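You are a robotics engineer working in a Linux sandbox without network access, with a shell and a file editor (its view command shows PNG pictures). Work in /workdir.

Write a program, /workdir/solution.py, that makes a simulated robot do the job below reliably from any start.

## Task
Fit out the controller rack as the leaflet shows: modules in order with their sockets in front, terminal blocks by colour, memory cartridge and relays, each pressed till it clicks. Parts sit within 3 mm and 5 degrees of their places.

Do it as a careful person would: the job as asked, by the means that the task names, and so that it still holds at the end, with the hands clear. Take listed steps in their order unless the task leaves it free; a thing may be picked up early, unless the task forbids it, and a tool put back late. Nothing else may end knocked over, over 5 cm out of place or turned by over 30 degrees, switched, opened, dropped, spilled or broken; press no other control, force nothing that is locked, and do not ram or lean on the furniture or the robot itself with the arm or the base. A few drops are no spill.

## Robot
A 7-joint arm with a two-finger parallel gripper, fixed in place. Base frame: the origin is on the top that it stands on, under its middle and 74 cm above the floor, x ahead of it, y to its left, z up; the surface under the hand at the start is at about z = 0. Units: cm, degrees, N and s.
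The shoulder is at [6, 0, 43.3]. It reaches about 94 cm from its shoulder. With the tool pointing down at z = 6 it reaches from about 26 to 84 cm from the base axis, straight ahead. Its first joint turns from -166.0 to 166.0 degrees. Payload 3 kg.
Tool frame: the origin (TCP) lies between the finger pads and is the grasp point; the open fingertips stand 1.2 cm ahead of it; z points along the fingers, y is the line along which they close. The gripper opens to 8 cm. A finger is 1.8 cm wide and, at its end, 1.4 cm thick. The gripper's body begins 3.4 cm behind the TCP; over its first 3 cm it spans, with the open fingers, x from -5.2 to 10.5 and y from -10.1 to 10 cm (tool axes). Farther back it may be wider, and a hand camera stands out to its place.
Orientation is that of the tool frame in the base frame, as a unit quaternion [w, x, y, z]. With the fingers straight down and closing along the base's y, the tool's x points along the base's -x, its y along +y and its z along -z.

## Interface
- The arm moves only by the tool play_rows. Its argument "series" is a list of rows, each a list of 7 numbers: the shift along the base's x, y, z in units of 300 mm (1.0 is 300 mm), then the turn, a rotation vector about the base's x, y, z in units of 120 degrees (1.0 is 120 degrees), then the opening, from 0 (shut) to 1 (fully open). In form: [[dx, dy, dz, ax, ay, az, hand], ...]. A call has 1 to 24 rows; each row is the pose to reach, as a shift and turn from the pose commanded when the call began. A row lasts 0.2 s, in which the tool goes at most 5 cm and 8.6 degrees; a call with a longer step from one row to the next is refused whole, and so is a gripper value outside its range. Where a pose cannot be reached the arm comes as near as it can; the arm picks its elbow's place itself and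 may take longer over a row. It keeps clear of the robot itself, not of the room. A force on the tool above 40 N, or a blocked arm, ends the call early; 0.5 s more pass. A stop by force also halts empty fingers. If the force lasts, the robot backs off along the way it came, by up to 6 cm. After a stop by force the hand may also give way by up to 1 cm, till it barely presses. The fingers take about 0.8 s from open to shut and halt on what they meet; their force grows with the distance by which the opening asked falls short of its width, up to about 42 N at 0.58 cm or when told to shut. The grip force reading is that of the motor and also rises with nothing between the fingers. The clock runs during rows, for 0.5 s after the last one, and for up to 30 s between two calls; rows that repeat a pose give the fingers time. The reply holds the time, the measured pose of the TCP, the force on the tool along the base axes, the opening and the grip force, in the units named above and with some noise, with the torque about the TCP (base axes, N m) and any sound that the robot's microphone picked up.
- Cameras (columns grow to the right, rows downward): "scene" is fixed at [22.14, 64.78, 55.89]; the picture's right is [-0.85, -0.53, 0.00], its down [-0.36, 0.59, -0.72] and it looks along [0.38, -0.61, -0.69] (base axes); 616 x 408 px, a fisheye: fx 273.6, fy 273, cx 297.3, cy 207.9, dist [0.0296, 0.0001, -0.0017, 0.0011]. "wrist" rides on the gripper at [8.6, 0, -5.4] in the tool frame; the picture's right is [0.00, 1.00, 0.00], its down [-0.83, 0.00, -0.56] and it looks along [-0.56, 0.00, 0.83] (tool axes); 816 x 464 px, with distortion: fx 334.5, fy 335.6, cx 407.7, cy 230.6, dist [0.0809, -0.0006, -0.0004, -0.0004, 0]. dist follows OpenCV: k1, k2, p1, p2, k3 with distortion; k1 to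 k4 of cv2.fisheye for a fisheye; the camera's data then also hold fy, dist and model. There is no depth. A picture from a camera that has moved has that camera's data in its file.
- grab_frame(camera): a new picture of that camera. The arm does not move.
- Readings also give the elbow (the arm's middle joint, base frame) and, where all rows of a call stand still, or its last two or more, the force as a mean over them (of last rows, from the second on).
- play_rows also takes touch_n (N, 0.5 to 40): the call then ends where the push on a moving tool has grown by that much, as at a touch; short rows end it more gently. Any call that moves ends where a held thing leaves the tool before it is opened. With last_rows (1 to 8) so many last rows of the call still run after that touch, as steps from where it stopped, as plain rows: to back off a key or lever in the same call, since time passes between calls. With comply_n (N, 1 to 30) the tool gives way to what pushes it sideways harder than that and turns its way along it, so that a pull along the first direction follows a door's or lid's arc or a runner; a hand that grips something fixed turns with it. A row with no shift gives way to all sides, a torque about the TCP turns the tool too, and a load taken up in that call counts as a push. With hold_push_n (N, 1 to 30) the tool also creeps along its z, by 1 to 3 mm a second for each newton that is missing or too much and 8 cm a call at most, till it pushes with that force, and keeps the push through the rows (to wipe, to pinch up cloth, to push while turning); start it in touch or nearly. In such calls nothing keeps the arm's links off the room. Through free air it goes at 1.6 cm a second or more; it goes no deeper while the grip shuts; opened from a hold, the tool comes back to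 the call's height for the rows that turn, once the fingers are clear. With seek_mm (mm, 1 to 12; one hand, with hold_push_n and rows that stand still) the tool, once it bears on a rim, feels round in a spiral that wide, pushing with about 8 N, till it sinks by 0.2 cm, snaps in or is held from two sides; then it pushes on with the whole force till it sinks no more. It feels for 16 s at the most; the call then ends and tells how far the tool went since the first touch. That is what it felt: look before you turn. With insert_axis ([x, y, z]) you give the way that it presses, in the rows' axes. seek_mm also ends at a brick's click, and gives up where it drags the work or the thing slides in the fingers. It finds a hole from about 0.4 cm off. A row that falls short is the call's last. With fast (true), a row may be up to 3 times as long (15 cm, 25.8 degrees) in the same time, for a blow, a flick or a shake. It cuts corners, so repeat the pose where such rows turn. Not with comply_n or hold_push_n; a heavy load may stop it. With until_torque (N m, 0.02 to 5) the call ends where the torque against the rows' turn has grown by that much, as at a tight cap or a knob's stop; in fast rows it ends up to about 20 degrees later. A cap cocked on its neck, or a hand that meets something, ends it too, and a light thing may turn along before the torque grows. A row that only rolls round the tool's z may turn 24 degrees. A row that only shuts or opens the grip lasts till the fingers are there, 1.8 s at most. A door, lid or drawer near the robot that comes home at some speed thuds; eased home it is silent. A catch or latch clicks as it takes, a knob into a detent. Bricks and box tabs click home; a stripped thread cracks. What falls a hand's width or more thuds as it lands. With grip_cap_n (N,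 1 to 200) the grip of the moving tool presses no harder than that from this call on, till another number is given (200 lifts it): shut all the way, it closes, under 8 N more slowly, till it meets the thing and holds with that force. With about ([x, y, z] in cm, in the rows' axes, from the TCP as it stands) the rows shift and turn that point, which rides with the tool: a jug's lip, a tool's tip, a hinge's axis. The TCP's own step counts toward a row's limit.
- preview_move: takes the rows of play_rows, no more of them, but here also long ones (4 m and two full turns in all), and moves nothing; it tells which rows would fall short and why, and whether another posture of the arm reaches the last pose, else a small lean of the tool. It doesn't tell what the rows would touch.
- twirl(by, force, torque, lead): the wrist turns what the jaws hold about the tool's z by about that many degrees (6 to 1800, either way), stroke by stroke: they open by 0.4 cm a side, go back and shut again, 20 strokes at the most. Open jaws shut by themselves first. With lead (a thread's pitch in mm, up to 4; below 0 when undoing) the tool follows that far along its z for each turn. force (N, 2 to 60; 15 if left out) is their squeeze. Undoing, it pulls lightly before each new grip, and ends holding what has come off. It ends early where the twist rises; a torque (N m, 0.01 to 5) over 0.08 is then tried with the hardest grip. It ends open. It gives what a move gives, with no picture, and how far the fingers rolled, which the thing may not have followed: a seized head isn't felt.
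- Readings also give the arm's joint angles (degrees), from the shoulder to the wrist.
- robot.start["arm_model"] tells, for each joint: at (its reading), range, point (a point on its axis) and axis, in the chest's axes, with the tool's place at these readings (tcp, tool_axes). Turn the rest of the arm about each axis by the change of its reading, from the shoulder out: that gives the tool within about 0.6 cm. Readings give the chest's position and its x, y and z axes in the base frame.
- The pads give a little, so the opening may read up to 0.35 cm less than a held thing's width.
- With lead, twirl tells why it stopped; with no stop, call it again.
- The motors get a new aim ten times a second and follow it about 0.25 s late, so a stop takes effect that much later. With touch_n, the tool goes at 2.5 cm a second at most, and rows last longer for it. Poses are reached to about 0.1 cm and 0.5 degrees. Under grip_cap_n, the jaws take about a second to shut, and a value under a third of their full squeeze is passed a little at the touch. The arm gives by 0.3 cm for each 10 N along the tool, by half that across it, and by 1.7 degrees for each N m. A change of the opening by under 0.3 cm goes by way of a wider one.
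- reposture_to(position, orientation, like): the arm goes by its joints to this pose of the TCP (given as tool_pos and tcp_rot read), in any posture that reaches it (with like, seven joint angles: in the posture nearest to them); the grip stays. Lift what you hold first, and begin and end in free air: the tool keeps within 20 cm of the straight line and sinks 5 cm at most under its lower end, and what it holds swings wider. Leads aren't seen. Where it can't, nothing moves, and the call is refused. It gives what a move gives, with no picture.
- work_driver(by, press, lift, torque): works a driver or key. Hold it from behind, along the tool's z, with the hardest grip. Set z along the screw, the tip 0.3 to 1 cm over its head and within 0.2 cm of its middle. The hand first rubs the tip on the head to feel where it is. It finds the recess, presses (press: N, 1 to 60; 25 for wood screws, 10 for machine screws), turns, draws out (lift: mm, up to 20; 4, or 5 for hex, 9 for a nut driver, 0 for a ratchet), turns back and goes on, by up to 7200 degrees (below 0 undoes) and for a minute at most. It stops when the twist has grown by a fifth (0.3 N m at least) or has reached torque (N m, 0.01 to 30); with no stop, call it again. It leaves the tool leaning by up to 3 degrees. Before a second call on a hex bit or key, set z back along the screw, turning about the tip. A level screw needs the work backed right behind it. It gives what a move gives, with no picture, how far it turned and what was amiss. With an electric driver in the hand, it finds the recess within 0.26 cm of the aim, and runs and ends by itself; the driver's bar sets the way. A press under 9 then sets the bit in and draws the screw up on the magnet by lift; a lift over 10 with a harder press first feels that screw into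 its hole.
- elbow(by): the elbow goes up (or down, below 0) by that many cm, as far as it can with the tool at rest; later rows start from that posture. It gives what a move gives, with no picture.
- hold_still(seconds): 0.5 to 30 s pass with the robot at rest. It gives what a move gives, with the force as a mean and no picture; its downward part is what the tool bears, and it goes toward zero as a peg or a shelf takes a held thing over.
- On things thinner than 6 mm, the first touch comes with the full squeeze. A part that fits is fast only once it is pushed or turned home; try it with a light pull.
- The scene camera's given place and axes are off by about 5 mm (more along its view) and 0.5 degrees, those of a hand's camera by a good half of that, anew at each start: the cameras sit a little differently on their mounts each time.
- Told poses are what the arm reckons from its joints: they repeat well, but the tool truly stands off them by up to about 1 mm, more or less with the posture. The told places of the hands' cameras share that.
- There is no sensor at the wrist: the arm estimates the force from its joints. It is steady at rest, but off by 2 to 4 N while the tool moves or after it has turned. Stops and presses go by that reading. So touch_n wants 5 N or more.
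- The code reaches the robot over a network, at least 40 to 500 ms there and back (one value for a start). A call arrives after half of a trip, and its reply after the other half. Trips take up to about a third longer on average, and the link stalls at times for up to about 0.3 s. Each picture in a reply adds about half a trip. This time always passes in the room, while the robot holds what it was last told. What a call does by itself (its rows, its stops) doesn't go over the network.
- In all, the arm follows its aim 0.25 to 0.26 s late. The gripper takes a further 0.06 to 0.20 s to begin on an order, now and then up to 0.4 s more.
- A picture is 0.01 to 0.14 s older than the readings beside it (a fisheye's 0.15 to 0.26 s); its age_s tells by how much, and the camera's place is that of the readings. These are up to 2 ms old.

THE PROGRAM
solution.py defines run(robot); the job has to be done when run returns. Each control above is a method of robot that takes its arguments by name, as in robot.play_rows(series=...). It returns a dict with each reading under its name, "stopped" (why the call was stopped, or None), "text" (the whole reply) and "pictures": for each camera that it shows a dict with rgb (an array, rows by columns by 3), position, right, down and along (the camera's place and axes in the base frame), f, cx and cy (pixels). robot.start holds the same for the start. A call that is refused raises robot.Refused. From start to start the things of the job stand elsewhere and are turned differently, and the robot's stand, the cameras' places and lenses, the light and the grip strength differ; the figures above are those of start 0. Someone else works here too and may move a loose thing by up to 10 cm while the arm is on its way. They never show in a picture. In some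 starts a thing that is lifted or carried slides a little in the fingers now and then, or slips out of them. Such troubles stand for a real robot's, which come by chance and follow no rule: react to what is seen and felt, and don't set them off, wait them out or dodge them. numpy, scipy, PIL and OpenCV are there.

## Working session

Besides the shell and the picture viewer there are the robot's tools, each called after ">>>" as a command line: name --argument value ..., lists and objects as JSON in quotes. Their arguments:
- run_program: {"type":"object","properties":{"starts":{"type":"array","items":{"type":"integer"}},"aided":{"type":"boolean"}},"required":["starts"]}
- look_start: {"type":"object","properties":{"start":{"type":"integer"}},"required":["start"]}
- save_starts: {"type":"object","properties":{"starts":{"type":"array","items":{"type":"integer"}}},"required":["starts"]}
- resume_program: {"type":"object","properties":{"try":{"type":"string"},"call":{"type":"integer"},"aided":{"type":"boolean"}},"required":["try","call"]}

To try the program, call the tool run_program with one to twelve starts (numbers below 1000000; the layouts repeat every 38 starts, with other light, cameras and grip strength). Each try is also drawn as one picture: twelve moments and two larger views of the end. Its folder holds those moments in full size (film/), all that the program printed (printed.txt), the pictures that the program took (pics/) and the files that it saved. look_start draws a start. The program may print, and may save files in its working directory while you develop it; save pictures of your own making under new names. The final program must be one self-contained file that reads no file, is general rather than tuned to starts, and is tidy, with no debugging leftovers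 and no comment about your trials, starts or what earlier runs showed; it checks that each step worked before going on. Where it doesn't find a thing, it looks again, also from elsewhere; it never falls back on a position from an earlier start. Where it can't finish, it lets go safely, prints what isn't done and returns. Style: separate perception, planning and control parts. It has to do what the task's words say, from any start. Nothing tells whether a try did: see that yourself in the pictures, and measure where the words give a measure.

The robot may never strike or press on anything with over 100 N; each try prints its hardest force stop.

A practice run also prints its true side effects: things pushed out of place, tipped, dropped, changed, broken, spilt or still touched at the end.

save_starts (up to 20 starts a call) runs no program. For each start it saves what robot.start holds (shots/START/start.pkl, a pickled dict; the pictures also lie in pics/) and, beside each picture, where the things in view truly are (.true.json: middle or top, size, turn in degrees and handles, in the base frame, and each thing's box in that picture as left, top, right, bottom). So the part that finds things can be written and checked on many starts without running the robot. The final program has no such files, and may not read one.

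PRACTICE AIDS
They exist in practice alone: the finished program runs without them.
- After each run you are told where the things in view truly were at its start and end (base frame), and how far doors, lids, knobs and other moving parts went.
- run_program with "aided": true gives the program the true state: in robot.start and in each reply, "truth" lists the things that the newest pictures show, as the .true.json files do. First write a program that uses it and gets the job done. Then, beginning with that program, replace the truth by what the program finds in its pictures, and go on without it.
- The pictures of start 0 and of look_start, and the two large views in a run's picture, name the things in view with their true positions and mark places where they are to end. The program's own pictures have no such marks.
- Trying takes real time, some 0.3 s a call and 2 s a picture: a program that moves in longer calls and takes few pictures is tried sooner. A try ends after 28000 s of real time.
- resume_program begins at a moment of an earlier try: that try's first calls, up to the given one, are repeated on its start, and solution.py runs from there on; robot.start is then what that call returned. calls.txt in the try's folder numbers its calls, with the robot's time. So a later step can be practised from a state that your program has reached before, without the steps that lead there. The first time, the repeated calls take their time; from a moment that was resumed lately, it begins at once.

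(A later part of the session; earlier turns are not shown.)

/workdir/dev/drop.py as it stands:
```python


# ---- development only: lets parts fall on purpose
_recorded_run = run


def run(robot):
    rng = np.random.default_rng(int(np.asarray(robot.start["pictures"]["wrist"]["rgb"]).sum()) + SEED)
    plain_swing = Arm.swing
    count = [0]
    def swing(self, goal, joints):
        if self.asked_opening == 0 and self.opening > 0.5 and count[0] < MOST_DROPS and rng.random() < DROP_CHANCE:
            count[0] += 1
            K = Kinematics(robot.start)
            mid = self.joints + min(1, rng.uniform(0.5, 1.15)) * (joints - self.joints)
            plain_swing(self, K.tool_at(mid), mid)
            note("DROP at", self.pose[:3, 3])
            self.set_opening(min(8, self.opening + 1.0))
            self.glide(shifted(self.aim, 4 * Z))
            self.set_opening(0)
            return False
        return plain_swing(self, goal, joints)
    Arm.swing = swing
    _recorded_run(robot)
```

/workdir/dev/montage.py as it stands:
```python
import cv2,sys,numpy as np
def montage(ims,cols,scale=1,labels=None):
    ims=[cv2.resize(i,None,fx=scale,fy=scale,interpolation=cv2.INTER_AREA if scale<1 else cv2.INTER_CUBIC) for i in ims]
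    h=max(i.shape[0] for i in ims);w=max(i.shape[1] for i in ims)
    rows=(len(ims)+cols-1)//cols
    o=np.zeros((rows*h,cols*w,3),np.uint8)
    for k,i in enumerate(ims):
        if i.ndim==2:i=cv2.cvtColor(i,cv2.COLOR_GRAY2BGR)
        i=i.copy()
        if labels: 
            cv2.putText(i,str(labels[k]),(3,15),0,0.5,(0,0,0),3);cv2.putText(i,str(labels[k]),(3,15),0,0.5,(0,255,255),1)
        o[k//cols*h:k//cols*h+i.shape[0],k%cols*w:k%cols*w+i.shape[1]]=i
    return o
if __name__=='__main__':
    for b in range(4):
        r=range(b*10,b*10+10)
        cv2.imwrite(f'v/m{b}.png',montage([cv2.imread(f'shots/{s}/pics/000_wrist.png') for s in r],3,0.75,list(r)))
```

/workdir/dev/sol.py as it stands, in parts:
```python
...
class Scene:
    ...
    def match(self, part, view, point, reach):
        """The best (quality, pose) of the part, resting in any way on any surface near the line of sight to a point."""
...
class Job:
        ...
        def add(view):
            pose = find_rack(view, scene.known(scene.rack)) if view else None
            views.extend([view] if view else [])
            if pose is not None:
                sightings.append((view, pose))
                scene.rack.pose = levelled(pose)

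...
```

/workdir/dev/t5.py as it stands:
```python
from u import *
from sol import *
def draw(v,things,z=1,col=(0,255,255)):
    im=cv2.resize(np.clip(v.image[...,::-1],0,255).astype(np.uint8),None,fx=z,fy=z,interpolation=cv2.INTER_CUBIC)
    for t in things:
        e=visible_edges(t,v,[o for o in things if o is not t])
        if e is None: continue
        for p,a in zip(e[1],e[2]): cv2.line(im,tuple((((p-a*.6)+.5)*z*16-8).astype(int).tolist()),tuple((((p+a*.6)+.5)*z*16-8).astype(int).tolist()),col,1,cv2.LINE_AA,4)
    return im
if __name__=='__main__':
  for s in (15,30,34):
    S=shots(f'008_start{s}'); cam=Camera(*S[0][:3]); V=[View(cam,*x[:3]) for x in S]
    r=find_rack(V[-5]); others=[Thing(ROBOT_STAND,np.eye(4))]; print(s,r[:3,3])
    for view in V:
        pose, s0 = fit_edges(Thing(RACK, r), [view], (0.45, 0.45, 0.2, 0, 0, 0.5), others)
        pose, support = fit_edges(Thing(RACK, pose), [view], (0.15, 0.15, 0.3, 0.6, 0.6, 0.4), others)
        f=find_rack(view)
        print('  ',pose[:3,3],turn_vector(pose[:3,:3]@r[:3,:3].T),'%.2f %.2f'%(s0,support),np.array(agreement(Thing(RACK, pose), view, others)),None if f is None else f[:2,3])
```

```bash
cd /workdir && cat src/d_control.py src/e_job.py; cat dev/build.sh dev/rec.py dev/sum.sh
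```

```text
# ======================================================================================
# Control
# ======================================================================================

ROW_SHIFT_UNIT, ROW_TURN_UNIT, MOST_ROWS = 30.0, 120.0, 24
ARM_STIFFNESS = 24.0  # N per cm, downward
TOUCH, RIM_PUSH, HARDEST_PUSH = 8.0, 18.0, 32.0  # N


class Arm:
    """Moves the robot and keeps its latest readings."""

    def __init__(self, robot):
        self.robot = robot
        self.asked_opening = FULL_OPENING
        self.clicks = self.pops = 0  # sounds of parts going home and coming loose
        self.read(robot.start)
        self.aim = self.pose  # the commanded pose, from which rows count

    def read(self, reply):
        self.pose = make_pose(Rotation.from_quat(np.roll(reply["tcp_rot"], -1)).as_matrix(), reply["tool_pos"])
        self.joints = np.array(reply["joint angles"], float)
        self.opening = reply["opening"]
        self.force = np.array(reply["contact_force"], float)
        self.stopped = reply["stopped"]
        heard = "".join(line for line in reply["text"].splitlines() if line.startswith("heard"))
        self.clicks += "snap" in heard
        self.pops += "pop" in heard

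    def arrive(self, reply, goal):
        """Takes in the reply to a move; tells whether the move reached its goal."""
        self.read(reply)
        self.aim = self.pose if self.stopped else goal
        return self.is_at(goal, 0.3)

    def is_at(self, pose, tolerance):
        distance, angle = pose_gap(self.pose, pose)
        return distance < tolerance and angle < 1 + 4 * tolerance

    def play(self, poses, **options):
        rows = [[*(pose[:3, 3] - self.aim[:3, 3]) / ROW_SHIFT_UNIT,
                 *turn_vector(pose[:3, :3] @ self.aim[:3, :3].T) / ROW_TURN_UNIT,
                 self.asked_opening / FULL_OPENING] for pose in poses]
        return self.arrive(self.robot.play_rows(series=np.array(rows).tolist(), **options), poses[-1])

    def glide(self, *goals, step=2.5, **options):
        """Goes in straight lines through the poses, by at most `step` a row; tells whether it got to the last."""
        poses = []
        for start, goal in zip((self.aim, *goals), goals):
            shift, spin = goal[:3, 3] - start[:3, 3], turn_vector(goal[:3, :3] @ start[:3, :3].T)
            count = int(max(length(shift) / step, length(spin) / 7)) + 1
            shares = np.arange(1, count + 1)[:, None] / count
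            poses.extend(make_pose(turn(shares * spin) @ start[:3, :3], start[:3, 3] + shares * shift))
        return all(self.play(poses[k:k + MOST_ROWS], **options) for k in range(0, len(poses), MOST_ROWS))

    def swing(self, goal, joints):
        """Goes by the joints to a pose in the given posture; tells whether it got there, or None if refused."""
        orientation = np.roll(Rotation.from_matrix(goal[:3, :3]).as_quat(), 1)
        try:
            reply = self.robot.reposture_to(position=goal[:3, 3].tolist(), orientation=orientation.tolist(),
                                            like=joints.tolist())
        except self.robot.Refused:
            return None
        return self.arrive(reply, goal)

    def set_opening(self, opening):
        if opening != self.asked_opening:
            self.asked_opening = opening
            self.play([self.aim])

    def press_home(self, goal, push):
        """Lowers the held part to its seat, feels for the socket if need be and pushes; tells whether it clicked."""
        clicks, idle = self.clicks, self.force[2]

        def height():
            return self.pose[2, 3] - goal[2, 3]

        def bear(force):
            self.glide(shifted(self.aim, (self.pose[2, 3] - force / ARM_STIFFNESS - self.aim[2, 3]) * Z), step=0.15)

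        self.glide(goal, step=0.25, touch_n=RIM_PUSH)
        note("   down", self.pose[:3, 3] - goal[:3, 3], self.force - idle * Z, self.clicks - clicks)
        if self.clicks == clicks and RIM_HEIGHT < height() < RIM_HEIGHT + 0.7:
            self.play([self.aim] * 3, hold_push_n=10, seek_mm=2, insert_axis=(-Z).tolist())
            self.aim = self.pose
            note("   seek", self.pose[:3, 3] - goal[:3, 3], self.force - idle * Z, self.clicks - clicks)
        for force in (push, push + 8):
            if self.clicks == clicks and height() < RIM_HEIGHT + 0.1 and self.opening > 0.3:
                bear(min(force + ARM_STIFFNESS * max(height(), 0), HARDEST_PUSH))
                note("   push", self.pose[:3, 3] - goal[:3, 3], self.force - idle * Z, self.clicks - clicks)
        if self.force[2] - idle > 4:
            bear(2)
        return self.clicks > clicks

    def photograph(self):
        """A wrist picture at rest, with the tool's pose and the opening."""
        self.read(self.robot.hold_still(seconds=0.5))
        return self.robot.grab_frame(camera="wrist")["pictures"]["wrist"], self.pose, self.opening
# ======================================================================================
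# The job
# ======================================================================================

# Views of the rack from all sides: the place looked at (rack frame), the distance, the camera's side and its slant.
SURVEY = (((0, 7, 0), 46, Y, 3), ((9, 1, 0), 30, Y + X / 2, 12), ((0, 0, 0), 24, X, 22), ((-8, 2, 0), 29, -Y, 18),
          ((0, 0, 0), 20, -Y - X / 2, 28))
MOST_FITS = 3  # for each part


class Stuck(Exception):
    """The job can't go on."""


class Job:
    """Takes the parts one by one to their seats, checking each step by sight, touch and sound."""

    def __init__(self, robot):
        self.robot, self.arm = robot, Arm(robot)
        self.steps = make_steps()
        self.camera = Camera(robot.start["pictures"]["wrist"], self.arm.pose, self.arm.opening)
        self.first_view = View(self.camera, robot.start["pictures"]["wrist"], self.arm.pose, self.arm.opening)
        self.scene = Scene(self.camera, [part for step in self.steps for part in step])
        self.kinematics = Kinematics(robot.start)
        self.planner = Planner(self.kinematics, self.scene)
        self.grasp = None  # of the held part
        self.hold_seen = False  # whether the last picture showed how it sits in the fingers
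        self.failed = []  # tool poses that did not work out for the part at hand

    # ---------------------------------------------------------------- getting about

    def come_round(self):
        """Brings an arm whose elbow lies out to the side into a plain posture, round the stand's mast if need be."""
        arm, tool_at = self.arm, self.kinematics.tool_at
        ready = np.array([arm.joints[0], *READY_POSTURE])
        if abs(arm.joints[2]) > 30 and not arm.swing(tool_at(ready), ready):
            arm.glide(*map(tool_at, unhooking(arm.joints)))
            for posture in over_the_top(arm.joints):
                arm.swing(tool_at(posture), posture)

    def travel(self, goal, posture):
        """Takes a free route to the pose; tells whether the arm got there with what it held."""
        arm, held, tool_at = self.arm, self.scene.held, self.kinematics.tool_at
        load = Thing(held.shape, invert(self.grasp.hold)) if held else None
        vias = self.planner.route(arm.joints, posture, arm.opening, load)
        if vias is None:
            note("no route")
            return False
        for pose, joints in [(tool_at(via), via) for via in vias] + [(goal, posture)]:
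            there = arm.swing(pose, joints)
            if there is None:
                note("refused", arm.pose[:3, 3], pose[:3, 3], joints.round())
                between = np.linspace(arm.joints, joints, 2 + int(abs(joints - arm.joints).max() / 20))[1:-1]
                there = all(arm.glide(step) for step in [*map(tool_at, between), pose])
            if not there or (held and not self.still_held()):
                note("swing short", pose[:3, 3], arm.pose[:3, 3])
                return False
        return True

    # ---------------------------------------------------------------- looking

    def look(self):
        view = View(self.camera, *self.arm.photograph())
        note("look", len(LOG), self.arm.pose[:3, 3])
        return view

    def look_at(self, target, distance, side, slant):
        """A view of the target with the empty hand wide open, or None if no viewpoint can be reached."""
        for tool, posture in self.planner.viewpoints(target, distance, side, slant, self.arm.joints):
            if self.travel(tool, posture):
                self.arm.set_opening(FULL_OPENING)
                return self.look()
        return None

    def survey(self):
        """Finds the rack and the leaflet, calibrates the camera and takes stock of the parts in sight."""
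        scene, views, sightings = self.scene, [], []

        def add(view):
            pose = find_rack(view, scene.known(scene.rack)) if view else None
            views.extend([view] if view else [])
            if pose is not None:
                sightings.append((view, pose))
                scene.rack.pose = levelled(pose)

        add(self.first_view)
        for azimuth, reach in itertools.product((35, 70, 0, -35, -70), (52, 42)):
            if not sightings:
                outward = turn(Z * azimuth) @ X
                add(self.look_at(reach * outward, 52, -outward, 12))
        if not sightings:
            raise Stuck("did not find the rack")
        for count, (place, distance, side, slant) in enumerate(2 * SURVEY):
            if count < len(SURVEY) or len(sightings) < 4:
                rack = scene.rack.pose @ BOTH_ENDS[count // len(SURVEY)]
                add(self.look_at(apply(rack, place), distance, rack[:3, :3] @ side, slant))
                if scene.leaflet.pose is None:
                    scene.leaflet.pose = find_leaflet(views, scene.rack, scene.known())
        scene.rack.pose = calibrate(self.camera, sightings)
        scene.leaflet.pose = find_leaflet(views, scene.rack, scene.known(scene.leaflet))
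        note("rack", len(sightings), scene.rack.pose[:3, 3], "leaflet", None if scene.leaflet.pose is None else scene.leaflet.pose[:3, 3])
        for view in views:
            scene.observe(view)

    def find(self, parts, thorough):
        """Looks round till the parts are all located, first where they were last seen; tells whether they are."""
        rack = self.scene.rack.pose
        looks = [(part.last_place, distance, side, 18) for part in parts if part.last_place is not None
                 for distance, side in ((30, -Y), (38, Y))]
        looks += [(apply(rack, (x, y, 0)), 36, side, 18) for x, y, side in ((-20, 4, -Y), (20, 4, -Y), (22, -6, -X))]
        if thorough:
            looks += [(apply(rack, (x, 0, 2)), 19, side, 25) for x, side in ((5, X), (-5, -Y), (-3, Y), (-10, -X))]
            looks += [(apply(rack, (x, y, 0)), 30, side, 18)
                      for y, side in ((-14, -Y), (12, Y), (-34, Y)) for x in (-36, -12, 12, 36)]
        for target, distance, side, slant in looks:
            if any(part.pose is None for part in parts):
                view = self.look_at(target, distance, rack[:3, :3] @ side, slant)
                if view:
                    self.scene.observe(view)
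        return all(part.pose is not None for part in parts)

    def look_in_hand(self):
        """Measures how the part sits in the fingers; returns the view, or None if it no longer sits as it did."""
        view, part, hold = self.look(), self.scene.held, self.grasp.hold
        if not self.still_held():
            return None
        grip = self.scene.locate_held(view, invert(hold))
        self.hold_seen = grip is not None
        if self.hold_seen:
            self.grasp = self.grasp._replace(hold=invert(grip))
        part.pose = view.tool @ invert(self.grasp.hold)
        self.scene.observe(view)
        distance, angle = pose_gap(hold, self.grasp.hold)
        return view if distance < 0.3 and angle < 3 else None

    def inspect(self):
        """Looks the fitted parts over, and counts those that don't sit right as loose again."""
        scene, verdicts = self.scene, {part: [] for part in self.scene.parts if part.seated}
        for side in (X / 2 - Y, -X - Y, X + Y):
            if all(True in verdict for verdict in verdicts.values()):
                break
            view = self.look_at(scene.rack.middle + 4 * Z, 26, scene.rack.pose[:3, :3] @ side, 20)
            for part, verdict in verdicts.items():
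                verdict.append(scene.sits_right(part, view) if view else None)
        for part, verdict in verdicts.items():
            if False in verdict and True not in verdict:
                note("NOT IN SEAT", part.name)
                part.seated = False
                part.lose()

    # ---------------------------------------------------------------- taking a part

    def hover_over(self, part, may_seat):
        """Brings the open hand over the part and sees it from there; returns the transfer to carry out, or None."""
        arm, scene, view = self.arm, self.scene, None
        sides = iter((-Y, X, Y, -X))
        for _ in range(10):
            strays = [other for other in scene.missing() if other.last_place is not None]
            if strays or part.pose is None:
                self.find(strays, thorough=False)
                if not self.find([part], thorough=True):
                    return None
                for other in scene.missing():
                    other.last_place = None
                view = None
            plan = self.planner.fetch(part, may_seat, arm.joints, self.failed)
            if plan is None:
                note("no plan", part.name)
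                side = next(sides, None)
                if side is None:
                    return None
                closer, view = self.look_at(part.middle, 17, scene.rack.pose[:3, :3] @ side, 20), None
                if closer:
                    scene.observe(closer)
                continue
            note("plan", part.name, "%.1f" % plan.cost, plan.seats, plan.grasp.hold[:3, 3], plan.grasp.hold[:3, 1], plan.grasp.hold[:3, 2], "%.1f" % plan.grasp.opening, plan.pick.posture.round())
            distance, angle = pose_gap(arm.pose, plan.pick.hover)
            near = view is not None and distance < 2.5 and angle < 18
            if near or plan.grasp.opening < arm.asked_opening:
                arm.set_opening(plan.grasp.opening)
            if near:
                return plan
            view = None
            if self.travel(plan.pick.hover, plan.pick.posture):
                arm.set_opening(plan.grasp.opening)
                view = self.look()
                scene.observe(view)
                if part.seen_in is not view:
                    note("not confirmed", part.name)
                    part.lose()
                    self.failed.append(plan.pick.contact)
            else:
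                self.failed.append(plan.pick.contact)
        return None

    def pick_up(self, part, plan):
        """Goes down from the hover, grips the part and lifts it; tells whether it is held."""
        arm, grasp = self.arm, plan.grasp
        if arm.glide(plan.pick.hover, plan.pick.contact, step=0.45, touch_n=TOUCH):
            arm.set_opening(0)
            note("   grip", arm.opening, "%.2f" % grasp.width, arm.pose[:3, 3] - plan.pick.contact[:3, 3], arm.force)
            if grasp.width - GRIP_GIVE < arm.opening < grasp.opening - 0.2:
                hold = grasp.hold @ invert(plan.pick.contact) @ arm.pose
                self.grasp = grasp._replace(hold=squared(part.shape, hold) if arm.opening < grasp.width + 0.3 else hold)
                self.scene.held = part
                part.lose()
            else:
                arm.set_opening(grasp.opening)
        if not self.scene.held:
            note("MISSED", part.name, arm.pose[:3, 3] - plan.pick.contact[:3, 3])
            self.failed.append(plan.pick.contact)
            part.sighting, part.disturbed = np.inf, True
        arm.glide(plan.pick.hover, step=1.2)
        return self.still_held()

    def still_held(self):
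        """Checks the grip; a part that has slipped out is to be looked for under the hand."""
        part = self.scene.held
        if part and self.arm.opening < self.grasp.width - GRIP_GIVE:
            note("SLIPPED", part.name, self.arm.pose[:3, 3], self.arm.opening)
            part.pose, self.scene.held = self.arm.pose, None
            part.lose()
        return self.scene.held is not None

    # ---------------------------------------------------------------- placing a part

    def deliver(self, part, may_seat):
        """Brings the held part to its seat, or sets it down on the table if it can't be seated as it is held."""
        self.hold_seen = True
        for attempt in range(7):
            part.pose = self.arm.pose @ invert(self.grasp.hold)
            may_seat = may_seat and self.hold_seen and attempt < 3
            plan = self.planner.transfer(part, self.grasp.select(np.newaxis), may_seat, self.arm.joints, self.failed)
            if plan is None:
                break
            note("deliver", part.name, "%.1f" % plan.cost, plan.seats, plan.place.hover[:3, 3], plan.place.posture.round())
            if self.travel(plan.place.hover, plan.place.posture):
                (self.insert if plan.seats else self.set_down)(part, plan)
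            elif self.still_held():
                self.failed.append(plan.place.contact)
            if not self.still_held():
                return
        self.let_go()

    def insert(self, part, plan):
        arm, scene = self.arm, self.scene
        view = self.look_in_hand()
        if view is None or not self.hold_seen:
            return
        goal = scene.locate_rack(view) @ invert(scene.rack.pose) @ plan.target @ self.grasp.hold
        hover = shifted(goal, (arm.aim[2, 3] - goal[2, 3]) * Z)
        if arm.glide(hover, shifted(goal, 1.3 * Z), step=0.5, touch_n=TOUCH) and self.still_held():
            part.seated = arm.press_home(goal, part.push)
        if part.seated:
            self.release(part, plan.target)
        arm.glide(shifted(arm.aim, (hover[2, 3] + 1 - arm.aim[2, 3]) * Z), step=1.5)

    def set_down(self, part, plan):
        arm = self.arm
        if self.look_in_hand() is None:
            return
        if not self.hold_seen:
            self.lower_and_open(part)
            return
        goal = plan.target @ self.grasp.hold
        arm.glide(shifted(goal, (arm.aim[2, 3] - goal[2, 3]) * Z), goal, step=0.25, touch_n=TOUCH)
        note("   set", arm.pose[:3, 3] - goal[:3, 3], arm.force)
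        if self.still_held() and arm.is_at(goal, 0.5):
            middle = apply(plan.target, part.shape.middle)
            self.release(part, part.shape.resting(nearest_rest(plan.target[:3, :3]), middle, 0))
        arm.glide(shifted(arm.aim, PICK_HOVER * Z), step=1.5)

    def let_go(self):
        """Puts down whatever is held just as it is held, on bare table if that can be reached."""
        part = self.scene.held
        if part:
            part.pose = self.arm.pose @ invert(self.grasp.hold)
            for tool, posture in self.planner.over_bare_table(part, self.arm.pose, self.arm.joints):
                if not self.still_held() or self.travel(tool, posture):
                    break
        if self.still_held():
            self.lower_and_open(part)

    def lower_and_open(self, part):
        note("LET GO", part.name)
        arm, above = self.arm, self.arm.aim
        arm.glide(shifted(above, (1.4 - above[2, 3]) * Z), step=0.25, touch_n=TOUCH)
        self.release(part, arm.pose)
        part.lose()
        arm.glide(shifted(above, 3 * Z), step=1.5)

    def release(self, part, pose):
        self.arm.set_opening(self.grasp.opening)
        part.pose, part.sighting, self.scene.held = pose, np.inf, None

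    # ---------------------------------------------------------------- the leaflet's steps

    def move(self, part, may_seat):
        """One transfer of the part; tells whether there was a way to try."""
        plan = self.hover_over(part, may_seat)
        if plan and self.pick_up(part, plan):
            self.deliver(part, plan.seats)
        return plan is not None

    def fit(self, part):
        """Moves the part till it is seated; if something is heard to come loose meanwhile, looks the rack over."""
        self.failed, pops = [], self.arm.pops
        for _ in range(5):
            if not self.move(part, may_seat=True) or part.seated or self.arm.pops > pops:
                break
        if self.arm.pops > pops:
            self.inspect()

    def due(self):
        """The parts still to go in of the first step that isn't complete."""
        left = ([part for part in step if not part.seated] for step in self.steps)
        return next(filter(None, left), [])

    def carry_out(self):
        scene = self.scene
        self.come_round()
        self.survey()
        self.find(scene.parts, thorough=False)
        for part in scene.parts:
            if part.reversible and part.pose is not None and self.planner.will_be_hemmed_in(part, self.arm.joints):
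                note("hemmed in", part.name)
                self.move(part, may_seat=False)
        fits = dict.fromkeys(scene.parts, 0)
        while self.due():
            part = min(self.due(), key=fits.get)
            if fits[part] == MOST_FITS:
                raise Stuck(f"could not fit the {part.name}")
            fits[part] += 1
            self.fit(part)
        self.inspect()


def run(robot):
    job = Job(robot)
    try:
        job.carry_out()
    except (Stuck, robot.Refused) as reason:
        job.let_go()
        print(f"Stopped: {reason}.")
    left = [part.name for part in job.scene.parts if not part.seated]
    print(f"Not fitted: {', '.join(left)}." if left else "All parts are fitted.")
cd /workdir; python3 - <<'P'
import glob
s='\n\n'.join(open(f).read() for f in sorted(glob.glob('src/*.py')))
open('dev/sol.py','w').write(s+'\n\nLOG=[]\ndef note(*a): pass\n')
open('solution.py','w').write(s+open('dev/rec.py').read())
P


# ---- development only: records every call
_plain_run = run


def run(robot):
    import pickle, time, traceback, zlib
    log = []
    out = open("debug.txt", "w")
    def note(*a):
        __import__("builtins").print(*a, file=out, flush=True)
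    def both(*a):
        note("#", *a); __import__("builtins").print(*a)
    globals()["note"], globals()["print"] = note, both
    np.set_printoptions(precision=2, suppress=True, linewidth=200)
    def pack(r):
        r = dict(r)
        if r.get("pictures"):
            p = dict(r["pictures"]["wrist"]); p["rgb"] = cv2.imencode(".png", np.asarray(p["rgb"], np.uint8))[1]
            r["pictures"] = {"wrist": p}
        return r
    class Rec:
        start, Refused = robot.start, robot.Refused
        def __getattr__(self, name):
            def call(**kw):
                t = time.time()
                if len(log) > 650: raise RuntimeError('call cap')
                try:
                    r = getattr(robot, name)(**kw)
                except robot.Refused as e:
                    log.append((name, kw, str(e), time.time() - t)); note("   [%d refused %s: %s]" % (len(log), name, e)); raise
                log.append((name, kw, pack(r), time.time() - t))
                odd = [l for l in r["text"].splitlines() if not l.startswith(("time_s", "tool_pos", "tcp_rot", "contact_force", "mean force", "wrist_torque", "opening", "grasp_force", "joint", "elbow", "chest", "taken"))]
                if odd and name != "preview_move": note("   [%d %s: %s]" % (len(log), name, " | ".join(odd).replace("; the commanded pose now lies on the row's line, as far along as the tool got", "").replace("the force on the tool changed by as much as was asked", "touch").replace("; the commanded pose is now the measured one", "; reset").replace("the tool went since the first touch", "went").replace("it sank and bears again, or is held from two sides", "sank").replace("stopped in row", "row")))
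                return r
            return call
    globals()["LOG"] = log
    t0, c0 = time.time(), time.process_time()
    try:
        _plain_run(Rec())
    except Exception:
        note(traceback.format_exc()); print(traceback.format_exc()[-200:])
    finally:
        note("real %.0f cpu %.0f calls %d" % (time.time() - t0, time.process_time() - c0, len(log)))
        pickle.dump((pack(robot.start), log), open("log.pkl", "wb"))
cd /workdir/runs; for d in $1*; do f=$d/debug.txt; echo "$d $(tail -n1 $f) $(for k in '   grip' '   down' '   seek' '   set' DROP SLIP 'not conf' 'no route' 'no plan' 'refused rep' MISSED 'LET GO' 'NOT IN' hemmed Error 'heard: pop' 'out of reach' limit; do c=$(grep -c "$k" $f); [ $c -gt 0 ] && printf '%s=%s ' "$(echo $k)" $c; done)"; done
```

```bash
cd /workdir && cat dev/pops.py; grep -h "heard" runs/01[18]*/debug.txt | sed 's/.*heard/heard/' | sort | uniq -c | sort -rn | head -30; cat dev/replay.py; cat dev/t7.py; cat dev/build_drop.sh
```

```text
import sys;sys.path.insert(0,'dev')
from u import *
for d in sorted(sum([glob.glob(f'runs/{p}*/log.pkl') for p in sys.argv[1:]],[])):
    st,log=pickle.load(open(d,'rb'))
    for i,(n,k,r,t) in enumerate(log):
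        if isinstance(r,dict) and 'pop' in r['text']:
            print(d)
            for j in range(i-2,min(i+2,len(log))):
                n,k,r,t=log[j]
                if isinstance(r,dict) and 'tool_pos' in r:
                    s=np.array(k.get('series',[[0]*7]))
                    print('  ',j+1,n[:4],len(s),(s[-1,:3]*30).round(2),round(s[-1,6]*8,1),r['tool_pos'],r['contact_force'],r['wrist_torque'],r['opening'],r['grasp_force'],[l for l in r['text'].splitlines() if l.startswith('heard')])
    263 heard: snap]
     19 heard: thud]
      9 heard: snap | row 3: sank; reset]
      5 heard: pop]
      2 heard: thud | stopped: the held thing left the tool; reset]
from u import *
import importlib.util
class Halt(BaseException): pass
def module(run):
    spec=importlib.util.spec_from_file_location('old',f'/workdir/runs/{run}/solution.py');m=importlib.util.module_from_spec(spec);spec.loader.exec_module(m)
    m.note=lambda *a:None; m.LOG=[]; return m
def replay(run,upto,m=None,verbose=False):
    m=m or module(run); st,log=load(run)
    if verbose: m.note=print
    class R:
        start=st
        class Refused(Exception): pass
        def __getattr__(s,name):
            def call(**kw):
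                i=len(m.LOG)
                if i>=min(upto,len(log)): raise Halt
                assert log[i][0]==name,(i,name,log[i][0]); m.LOG.append(0)
                if isinstance(log[i][2],str): raise R.Refused(log[i][2])
                return log[i][2]
            return call
    j=m.Job(R())
    try: j.carry_out()
    except Halt: pass
    return j,m
# offline planning on the true layouts
from u import *
import sol
from sol import *
from layouts import truth
import time
racks,leaf=pickle.load(open('dev/fixed.pkl','rb'))
def setup(s):
    class R: start=pickle.load(open(f'shots/{s}/start.pkl','rb'))
    j=Job(R); sc=j.scene; sc.rack.pose=racks[s]
    T=truth(s)
    for p in sc.parts:
        for t in T:
            if p.name.startswith(t['name']): p.pose=make_pose(turn(Z*t['yaw']),(*t['centre'][:2],0)); T.remove(t); break
    if s in leaf: sc.leaflet.pose=leaf[s]
    else:
        for t in T:
            if t['name']=='leaflet': sc.leaflet.pose=make_pose(turn(Z*t['yaw']),(*t['centre'][:2],0))@make_pose(LEAFLET_LEAN,(0,-9.65,.15))
        if sc.leaflet.pose is None: sc.leaflet.pose=sc.rack.pose@make_pose(LEAFLET_LEAN,(0,20,.15))
    sc.bare[:]=True
    return j
if __name__=='__main__':
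  for s in map(int,sys.argv[1:]):
    j=setup(s); sc=j.scene; q=j.kinematics.inverse(make_pose(TOOL_DOWN,sc.rack.pose[:3,3]+20*Z)[None])[0][0]; o=[];t0=time.time()
    for p in sc.parts:
        if p.pose is None: o.append('?'); p.pose=p.seats(sc.rack.pose)[0]; p.seated=True; continue
        txt=p.name[:3]
        for k in range(3):
            t=j.planner.fetch(p,True,q,[])
            if t is None: txt+=':NONE'; break
            r1=j.planner.route(q,t.pick.posture,t.grasp.opening)
            p.pose=None
            r2=j.planner.route(t.pick.posture,t.place.posture,t.grasp.width,Thing(p.shape,invert(t.grasp.hold)))
            p.pose=t.target;q=t.place.posture
            if t.cost>4.5 or r1 is None or r2 is None: txt+=':%s%.0f%s/t%.0f%s'%('' if t.seats else 'S',t.cost,'xyz'[abs(t.grasp.hold[:3,1]).argmax()],angle_between(t.pick.contact[:3,2],-Z),'' if r1 is not None and r2 is not None else ' NOROUTE%d%d'%(r1 is None,r2 is None))
            if t.seats: break
        p.pose=p.seats(sc.rack.pose)[0]; p.seated=True
        if ':' in txt: o.append(txt)
    print(s,'%.0fs'%(time.time()-t0),' '.join(o),flush=True)
cd /workdir; sh dev/build.sh; sed -i 's/len(log) > 650/len(log) > 900/' solution.py; cat dev/drop.py >> solution.py; echo "SEED, MOST_DROPS, DROP_CHANCE = ${1:-0}, ${2:-8}, ${3:-0.25}" >> solution.py
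```

```bash
cd /workdir && ls runs | tail -40; tail -40 runs/018_start45/debug.txt | cut -c1-220
```

```text
010_start0
010_start18
010_start5
011_start0
011_start1
011_start14
011_start16
011_start19
011_start25
011_start27
011_start35
011_start36
011_start4
011_start8
011_start9
012_start27
012_start33
012_start8
013_start27
013_start8
014_start8
015_start27
015_start8
016_start27
016_start8
017_start27
017_start8
018_start40
018_start41
018_start44
018_start45
018_start46
018_start48
018_start49
018_start50
018_start51
018_start53
018_start55
018_start65
019_start44
plan yellow terminal block 1.0 True [0.  0.  2.4] [0. 1. 0.] [ 0.  0. -1.] 2.5 [ -1.  27.  -0. 156.   0.  -3. -56.]
   grip 1.44 1.50 [-0.03  0.03 -0.02] [ 0.7 -0.2  0.8]
deliver yellow terminal block 1.0 True [48.91 17.26 13.2 ] [ 22.  23.  -0. 142.  -0.  15. -23.]
look 364 [48.91 17.26 13.17]
  slid? 1.67 1.63 0.02 1.82
  in hand 1.82 [-0.03 -0.   -0.01] [ 0.05  0.2  -0.08]
  rack 0.96 [ 0.03  0.   -0.02]
   down [0.02 0.04 0.04] [-0.3  0.9 -0.3] 0
   [367 play_rows: heard: snap]
   push [ 0.02  0.03 -0.08] [-2.8  0.   8. ] 1
no plan memory cartridge
look 374 [65.99  6.76 11.15]
no plan memory cartridge
look 378 [65.11  8.23 10.98]
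no plan memory cartridge
look 381 [64.53  7.62 10.96]
no plan memory cartridge
look 384 [64.15  6.72 10.93]
no plan memory cartridge
no plan memory cartridge
look 388 [66.11  6.81 11.08]
no plan memory cartridge
look 392 [65.17  8.25 11.  ]
no plan memory cartridge
look 395 [64.5   7.55 10.96]
no plan memory cartridge
look 398 [64.13  6.67 10.96]
no plan memory cartridge
no plan memory cartridge
look 402 [66.09  6.82 11.15]
no plan memory cartridge
look 406 [65.13  8.25 11.03]
no plan memory cartridge
look 409 [64.51  7.57 10.97]
no plan memory cartridge
look 412 [64.13  6.66 10.96]
no plan memory cartridge
# Stopped: could not fit the memory cartridge.
# Not fitted: memory cartridge, relay K1, relay K2.
real 1241 cpu 216 calls 412
```

```bash
cd /workdir && cat dev/show.py; python3 dev/show.py 018_start45:374,381 && cp v/a.png v/a1.png; tail -8 runs/018_start50/debug.txt | cut -c1-200; grep -n "cartridge" runs/018_start45/debug.txt | head -20 | cut -c1-200; grep -n "cartridge" runs/018_start50/debug.txt | head -20 | cut -c1-200; python3 dev/pops.py 011 018
```

```text
from u import *
# show.py RUN:call[,call] ...
I=[];N=[]
for a in sys.argv[1:]:
    run,cs=a.split(':');S={x[3]:x for x in shots(run)}
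    for c in map(int,cs.split(',')): I.append(bgr(S[c][0]));N.append(f'{run[9:]}:{c}')
n=len(I);cv2.imwrite('v/a.png',montage(I,min(n,2) if n<5 else 3,1 if n<3 else .8 if n<5 else .62,N))
no plan memory cartridge
look 395 [41.16 40.41  9.86]
no plan memory cartridge
look 398 [41.89 38.92  9.85]
no plan memory cartridge
# Stopped: could not fit the memory cartridge.
# Not fitted: memory cartridge, relay K1, relay K2.
real 1140 cpu 174 calls 398
16:record memory cartridge 1.38 56 [60.86 12.49  1.36] [  0.  -0. 101.]
114:record memory cartridge 1.16 238 [ 7.62 29.04  1.36] [ -0.  -0. 157.]
249:record memory cartridge 1.15 84 [65.81  6.42  1.55] [ 40. -16. 124.]
272:no plan memory cartridge
274:no plan memory cartridge
276:no plan memory cartridge
278:no plan memory cartridge
280:no plan memory cartridge
281:no plan memory cartridge
283:no plan memory cartridge
285:no plan memory cartridge
287:no plan memory cartridge
289:no plan memory cartridge
290:no plan memory cartridge
292:no plan memory cartridge
294:no plan memory cartridge
296:no plan memory cartridge
298:no plan memory cartridge
299:# Stopped: could not fit the memory cartridge.
300:# Not fitted: memory cartridge, relay K1, relay K2.
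14:record memory cartridge 1.39 40 [36.23 43.28  1.36] [ 0. -0. 58.]
55:record memory cartridge 1.33 45 [43.28 40.53  0.6 ] [83. 40. 40.]
270:no plan memory cartridge
272:no plan memory cartridge
274:no plan memory cartridge
276:no plan memory cartridge
278:no plan memory cartridge
279:no plan memory cartridge
281:no plan memory cartridge
283:no plan memory cartridge
285:no plan memory cartridge
287:no plan memory cartridge
288:no plan memory cartridge
290:no plan memory cartridge
292:no plan memory cartridge
294:no plan memory cartridge
296:no plan memory cartridge
297:# Stopped: could not fit the memory cartridge.
298:# Not fitted: memory cartridge, relay K1, relay K2.
runs/011_start1/log.pkl
   130 play 3 [ 0.    0.   -0.42] 0.0 [17.36, 48.63, 9.33] [0.0, -2.8, 8.5] [-0.16, -0.12, 0.05] 2.65 27.3 ['heard: snap']
   131 play 2 [0.   0.   0.29] 0.0 [17.36, 48.61, 9.33] [0.5, 0.0, 1.1] [-0.11, -0.07, 0.03] 2.65 27.0 []
   132 play 1 [0. 0. 0.] 3.7 [17.36, 48.61, 9.21] [0.8, 0.4, -1.7] [-0.02, -0.02, 0.03] 3.74 0.0 ['heard: pop']
   133 play 3 [0.   0.   3.34] 3.7 [17.45, 48.56, 12.57] [0.7, 0.9, -1.5] [-0.04, -0.03, 0.05] 3.74 0.1 []
runs/011_start27/log.pkl
   196 play 14 [-0.   -0.01 -6.02] 0.0 [24.04, 54.56, 8.0] [-2.1, -0.8, 1.2] [0.13, -0.2, 0.05] 5.77 30.4 []
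   197 play 6 [ 0.03  0.04 -1.48] 0.0 [24.11, 54.65, 7.82] [-0.3, 1.6, 1.9] [-0.13, 0.01, 0.02] 5.8 30.7 []
   198 play 5 [0.   0.   7.02] 0.0 [24.07, 54.54, 14.81] [-0.1, 0.7, -3.7] [-0.17, -0.09, 0.04] 5.8 30.6 ['heard: pop']
   199 repo 1 [0 0 0] 0 [24.09, 54.72, 13.95] [0.8, 1.8, -2.6] [-0.22, -0.01, -0.01] 5.8 30.5 []
runs/018_start44/log.pkl
   266 play 3 [ 0.   -0.   -0.93] 0.0 [50.18, 18.53, 10.67] [0.4, 1.2, -1.1] [-0.02, 0.15, -0.17] 1.42 44.4 []
   267 play 6 [ 0.   0.  -1.3] 0.0 [50.2, 18.53, 9.33] [1.1, 0.5, -3.0] [-0.31, -0.1, 0.19] 1.42 43.8 ['heard: snap']
   268 play 1 [0. 0. 0.] 2.5 [50.2, 18.53, 9.44] [0.5, -0.1, -1.1] [-0.22, -0.03, 0.06] 2.52 0.0 ['heard: pop']
   269 play 3 [0.   0.   3.23] 2.5 [50.22, 18.57, 12.65] [0.1, -0.6, -2.0] [-0.15, -0.08, 0.1] 2.52 0.0 []
runs/018_start46/log.pkl
   582 play 3 [ 0.    0.   -0.42] 0.0 [12.39, 50.27, 9.36] [-0.9, -1.7, 6.9] [-0.39, -0.04, -0.07] 1.45 21.0 ['heard: snap']
   583 play 2 [0.   0.   0.27] 0.0 [12.39, 50.26, 9.36] [-0.6, -0.3, 2.0] [-0.25, -0.05, -0.06] 1.45 20.8 []
   584 play 1 [0. 0. 0.] 2.5 [12.43, 50.25, 9.23] [-0.6, -0.2, -0.9] [-0.05, -0.12, 0.01] 2.45 0.0 ['heard: pop']
   585 play 4 [0.   0.   4.95] 2.5 [12.45, 50.26, 14.16] [-0.5, 1.2, -0.8] [-0.13, -0.01, -0.13] 2.45 0.0 []
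runs/018_start50/log.pkl
   316 play 3 [ 0.01 -0.04 -0.96] 0.0 [22.45, 43.55, 10.7] [-0.3, -0.7, 0.8] [0.15, -0.16, -0.1] 1.43 33.1 []
   317 play 6 [ 0.   0.  -1.3] 0.0 [22.43, 43.54, 9.3] [1.6, 1.9, -0.9] [-0.03, 0.12, 0.16] 1.43 33.5 ['heard: snap']
   318 play 1 [0. 0. 0.] 2.5 [22.44, 43.56, 9.3] [1.6, 0.6, 0.0] [-0.11, 0.08, 0.04] 2.52 0.0 ['heard: pop']
   319 play 3 [0.   0.   3.26] 2.5 [22.43, 43.53, 12.61] [0.2, 1.0, -2.6] [-0.17, 0.09, -0.15] 2.52 0.0 []
```

View /workdir/v/a.png

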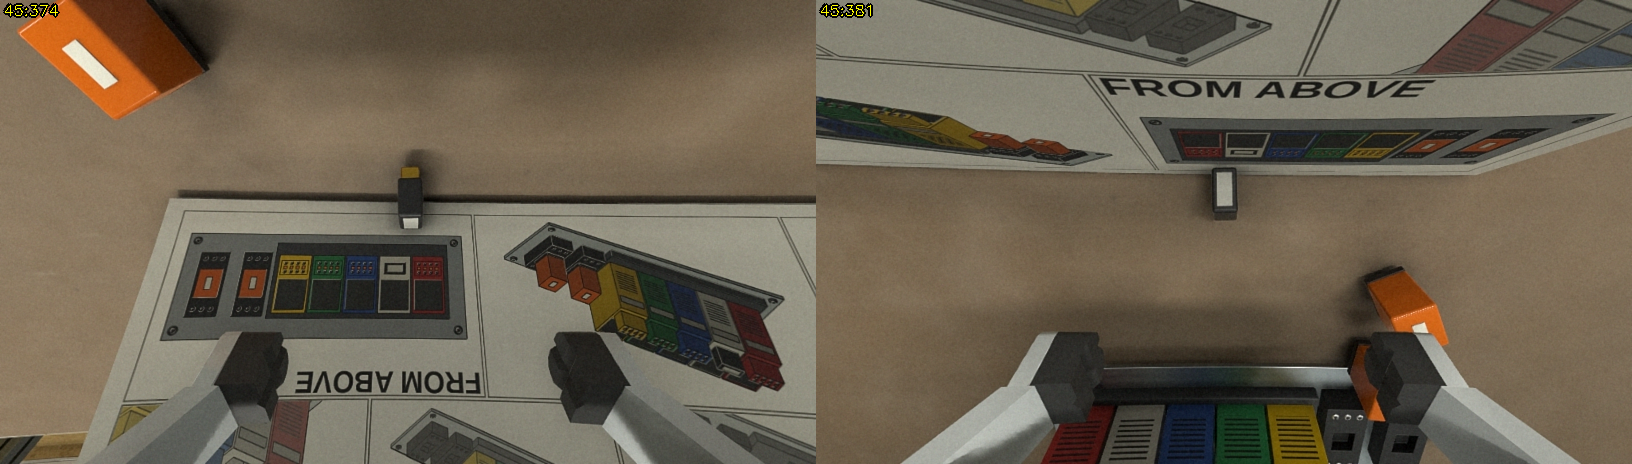

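```bash
cd /workdir && cat > dev/moved.py <<'E'
import glob,re,sys,numpy as np
for d in sorted(sum([glob.glob(f'runs/{p}*/debug.txt') for p in sys.argv[1:]],[])):
    last={};touched=set();o=[];look=0
    for l in open(d):
        m=re.match(r'look (\d+)',l)
        if m: look=m[1]
        m=re.match(r'record (.*?) (\d\.\d\d) (\d+) \[(.*?)\] \[(.*)\]',l)
        if m and m[1] not in touched:
            p=np.array(m[4].split(),float)
            if m[1] in last and np.linalg.norm(p-last[m[1]])>1.5: o.append(f'{m[1]}@{look} {np.linalg.norm(p-last[m[1]]):.1f} q{m[2]}')
            last[m[1]]=p
        m=re.match(r'(deliver|SLIPPED) (.*?) [\d\[]',l)
        if m: touched.add(m[2])
    print(d[5:-10],o)
E
python3 dev/moved.py 009 010 011 018; python3 dev/show.py 018_start50:395,398
```

```text
009_start0 []
009_start7 ['memory cartridge@282 39.6 q1.42']
010_start0 []
010_start18 []
010_start5 []
011_start0 ['input module@19 7.4 q1.76']
011_start1 []
011_start14 []
011_start16 []
011_start19 []
011_start25 []
011_start27 []
011_start35 []
011_start36 []
011_start4 []
011_start8 ['output module@157 6.2 q1.76']
011_start9 []
018_start40 ['relay K1@228 3.1 q1.40', 'relay K2@228 2.7 q1.18']
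018_start41 ['memory cartridge@209 2.7 q1.44', 'green terminal block@277 6.3 q1.73']
018_start44 []
018_start45 ['red terminal block@93 4.7 q1.55', 'memory cartridge@141 55.8 q1.16', 'memory cartridge@342 62.4 q1.15']
018_start46 ['relay K2@30 2.9 q1.36', 'red terminal block@259 6.4 q1.50', 'red terminal block@292 2.5 q1.19', 'blue terminal block@410 3.3 q1.47']
018_start48 []
018_start49 []
018_start50 ['memory cartridge@61 7.6 q1.33']
018_start51 ['processor module@84 8.9 q1.79']
018_start53 ['green terminal block@66 2.9 q1.70', 'red terminal block@142 2.7 q1.84']
018_start55 []
018_start65 ['safety module@18 1.8 q1.61']
```

View /workdir/v/a.png

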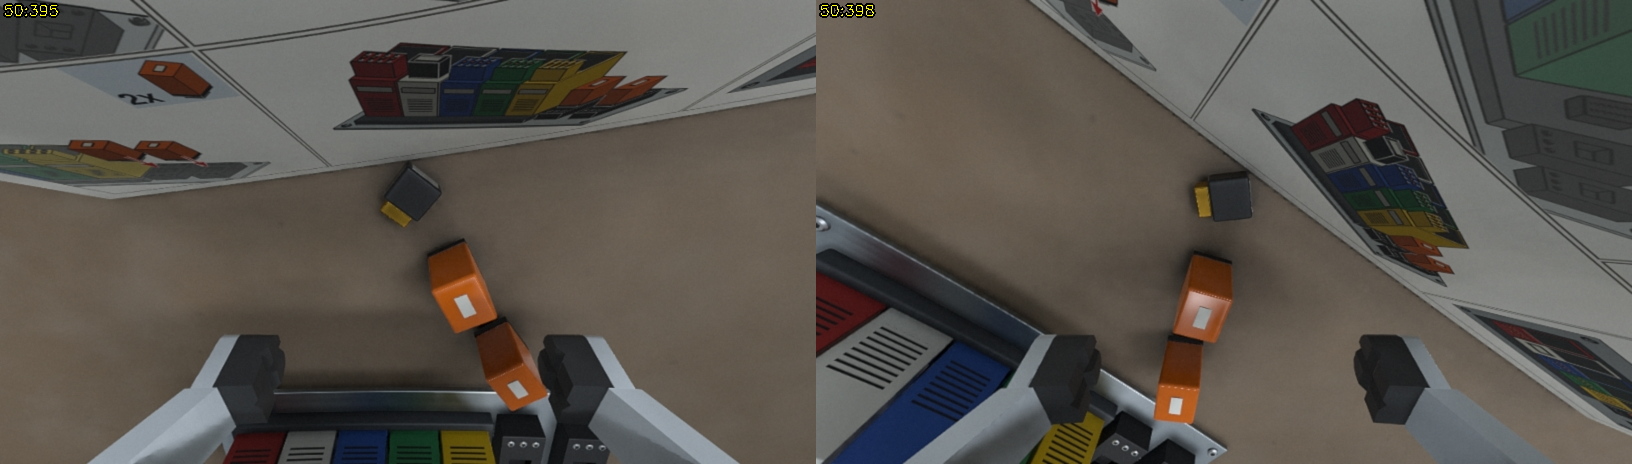

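```bash
cd /workdir && cat dev/t10.py; cat dev/drop.py; cat dev/u.py; ls dev; sed -n 45,56p runs/018_start50/debug.txt | cut -c1-160
```

```text
from t5 import *
import time,sol
D=pickle.load(open('dev/inhand.pkl','rb'));parts={p.name:p for st in make_steps() for p in st}
rg=np.random.default_rng(0);SH={};ims=[]
for run,call,name,grip,q,mount,tc,tv in [D[i] for i in (0,1,5,9,10,11,12,13,16,19,20,21)]:
    if run not in SH: SH[run]=shots(run)
    S=SH[run];cam=Camera(*S[0][:3]);cam.mount,cam.table_chroma,cam.table_value=mount,tc,tv
    v=View(cam,*[x for x in S if x[3]==call][0][:3]);sc=Scene(cam,[]);p=sc.held=parts[name];o=[];t0=time.time()
    ims.append(draw(v,[Thing(p.shape,v.tool@grip)],3)[700:1392,920:1530])
    for k in range(6):
        sl=make_pose(turn(Y*rg.uniform(-25,25)*(k>0)),(k>0)*np.array([rg.uniform(-.8,.8),0,rg.uniform(-.3,1)]))
        g=sc.locate_held(v,invert(sl)@grip)
        o.append('None' if g is None else '%.2f/%.1f'%pose_gap(g,grip))
    print(name[:6],o,'%.1f'%((time.time()-t0)/6))
cv2.imwrite('v/a.png',montage(ims,6,0.5))


# ---- development only: lets parts fall on purpose
_recorded_run = run


def run(robot):
    rng = np.random.default_rng(int(np.asarray(robot.start["pictures"]["wrist"]["rgb"]).sum()) + SEED)
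    plain_swing = Arm.swing
    count = [0]
    def swing(self, goal, joints):
        if self.asked_opening == 0 and self.opening > 0.5 and count[0] < MOST_DROPS and rng.random() < DROP_CHANCE:
            count[0] += 1
            K = Kinematics(robot.start)
            mid = self.joints + min(1, rng.uniform(0.5, 1.15)) * (joints - self.joints)
            plain_swing(self, K.tool_at(mid), mid)
            note("DROP at", self.pose[:3, 3])
            self.set_opening(min(8, self.opening + 1.0))
            self.glide(shifted(self.aim, 4 * Z))
            self.set_opening(0)
            return False
        return plain_swing(self, goal, joints)
    Arm.swing = swing
    _recorded_run(robot)
import pickle,cv2,numpy as np,sys,json,glob,os
sys.path.insert(0,'/workdir/dev');sys.path.insert(0,'/workdir')
from montage import montage
np.set_printoptions(precision=3,suppress=True,linewidth=160)
def L(run,n): return pickle.load(open(f'/workdir/runs/{run}/{n}.pkl','rb'))['pictures']['wrist']
def bgr(p): return np.ascontiguousarray(p['rgb'][...,::-1])
def proj(p,X):
    X=np.asarray(X,float);d=X-p['position'];z=d@p['along'];x=d@p['right']/z;y=d@p['down']/z
    k1,k2,p1,p2,k3=p['dist'];r=x*x+y*y;f=1+k1*r+k2*r*r+k3*r**3
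    return np.stack([p['cx']+p['f']*(x*f+2*p1*x*y+p2*(r+2*x*x)),p['cy']+p['fy']*(y*f+p1*(r+2*y*y)+2*p2*x*y)],-1)
def rect(p,c,ex,ey,w,h,res):
    u=(np.arange(int(w*res))+.5)/res-w/2;v=(np.arange(int(h*res))+.5)/res-h/2
    X=np.array(c,float)+u[None,:,None]*np.array(ex)-v[:,None,None]*np.array(ey)
    m=proj(p,X).astype(np.float32)
    return cv2.remap(bgr(p),m[...,0],m[...,1],cv2.INTER_CUBIC)
def top(p,c,yaw,w,h,res):
    a=np.radians(yaw);return rect(p,c,[np.cos(a),np.sin(a),0],[-np.sin(a),np.cos(a),0],w,h,res)
def unpack(r):
    if isinstance(r,dict) and r.get('pictures'):
        r=dict(r);p=dict(r['pictures']['wrist']);p['rgb']=cv2.imdecode(p['rgb'],1);r['pictures']={'wrist':p}
    return r
def load(run):
    st,log=pickle.load(open(f'/workdir/runs/{run}/log.pkl','rb'))
    return unpack(st),[(n,k,unpack(r),t) for n,k,r,t in log]
def shots(run):
    """(picture, tool, opening, call number) of each picture"""
    from basic import quat_R
    st,log=load(run);out=[];s=st
    def pose(s):
        T=np.eye(4);T[:3,:3]=quat_R(s['tcp_rot']);T[:3,3]=s['tool_pos'];return T
    out.append((st['pictures']['wrist'],pose(st),st['opening'],0))
    for i,(n,k,r,t) in enumerate(log):
        if isinstance(r,str): continue
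        if 'tool_pos' in r: s=r
        if r.get('pictures'): out.append((r['pictures']['wrist'],pose(s),s['opening'],i+1))
    return out
basic.py
build.sh
build_drop.sh
cart.pkl
col.py
drop.py
fixed.pkl
fixed_t6.pkl
g2.py
geofit.py
hand.py
hand2.py
inhand.pkl
layouts.py
montage.py
moved.py
pops.py
racks.pkl
racks0.pkl
rec.py
replay.py
show.py
sol.py
solution_011.py
sum.sh
t1.py
t10.py
t11.py
t12.py
t13.py
t14.py
t2.py
t3.py
t4.py
t5.py
t6.py
t7.py
t8.py
t9.py
u.py
   grip 5.8 5.81 [0.01 0.02 0.  ] [0.6 1.3 1.1]
deliver power supply module 0.4 True [24.06 50.41  8.81] [ 70.  37.   0. 126.   0.  17. -20.]
DROP at [32.96 42.74 16.17]
swing short [24.06 50.41 16.81] [32.85 42.8  20.18]
SLIPPED power supply module [32.85 42.8  20.18] 0.0
look 57 [31.25 42.87 21.53]
record power supply module 1.52 29 [35.06 42.71  1.49] [  4. -90.   4.]
plan power supply module 23.1 False [ 1.2  -0.04  3.1 ] [0. 0. 1.] [-0.99  0.14  0.  ] 7.2 [ 46.  36.   8. 134.   9.   5. -51.]
look 61 [35.15 41.86  8.27]
record power supply module 1.73 15 [35.02 42.76  1.6 ] [ 125.    6. -125.]
record memory cartridge 1.33 45 [43.28 40.53  0.6 ] [83. 40. 40.]
plan power supply module 22.9 False [-1.2   0.04  3.1 ] [0. 0. 1.] [ 0.99 -0.14  0.  ] 7.2 [ 47.  36.   8. 134.   9.   5. -51.]
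```

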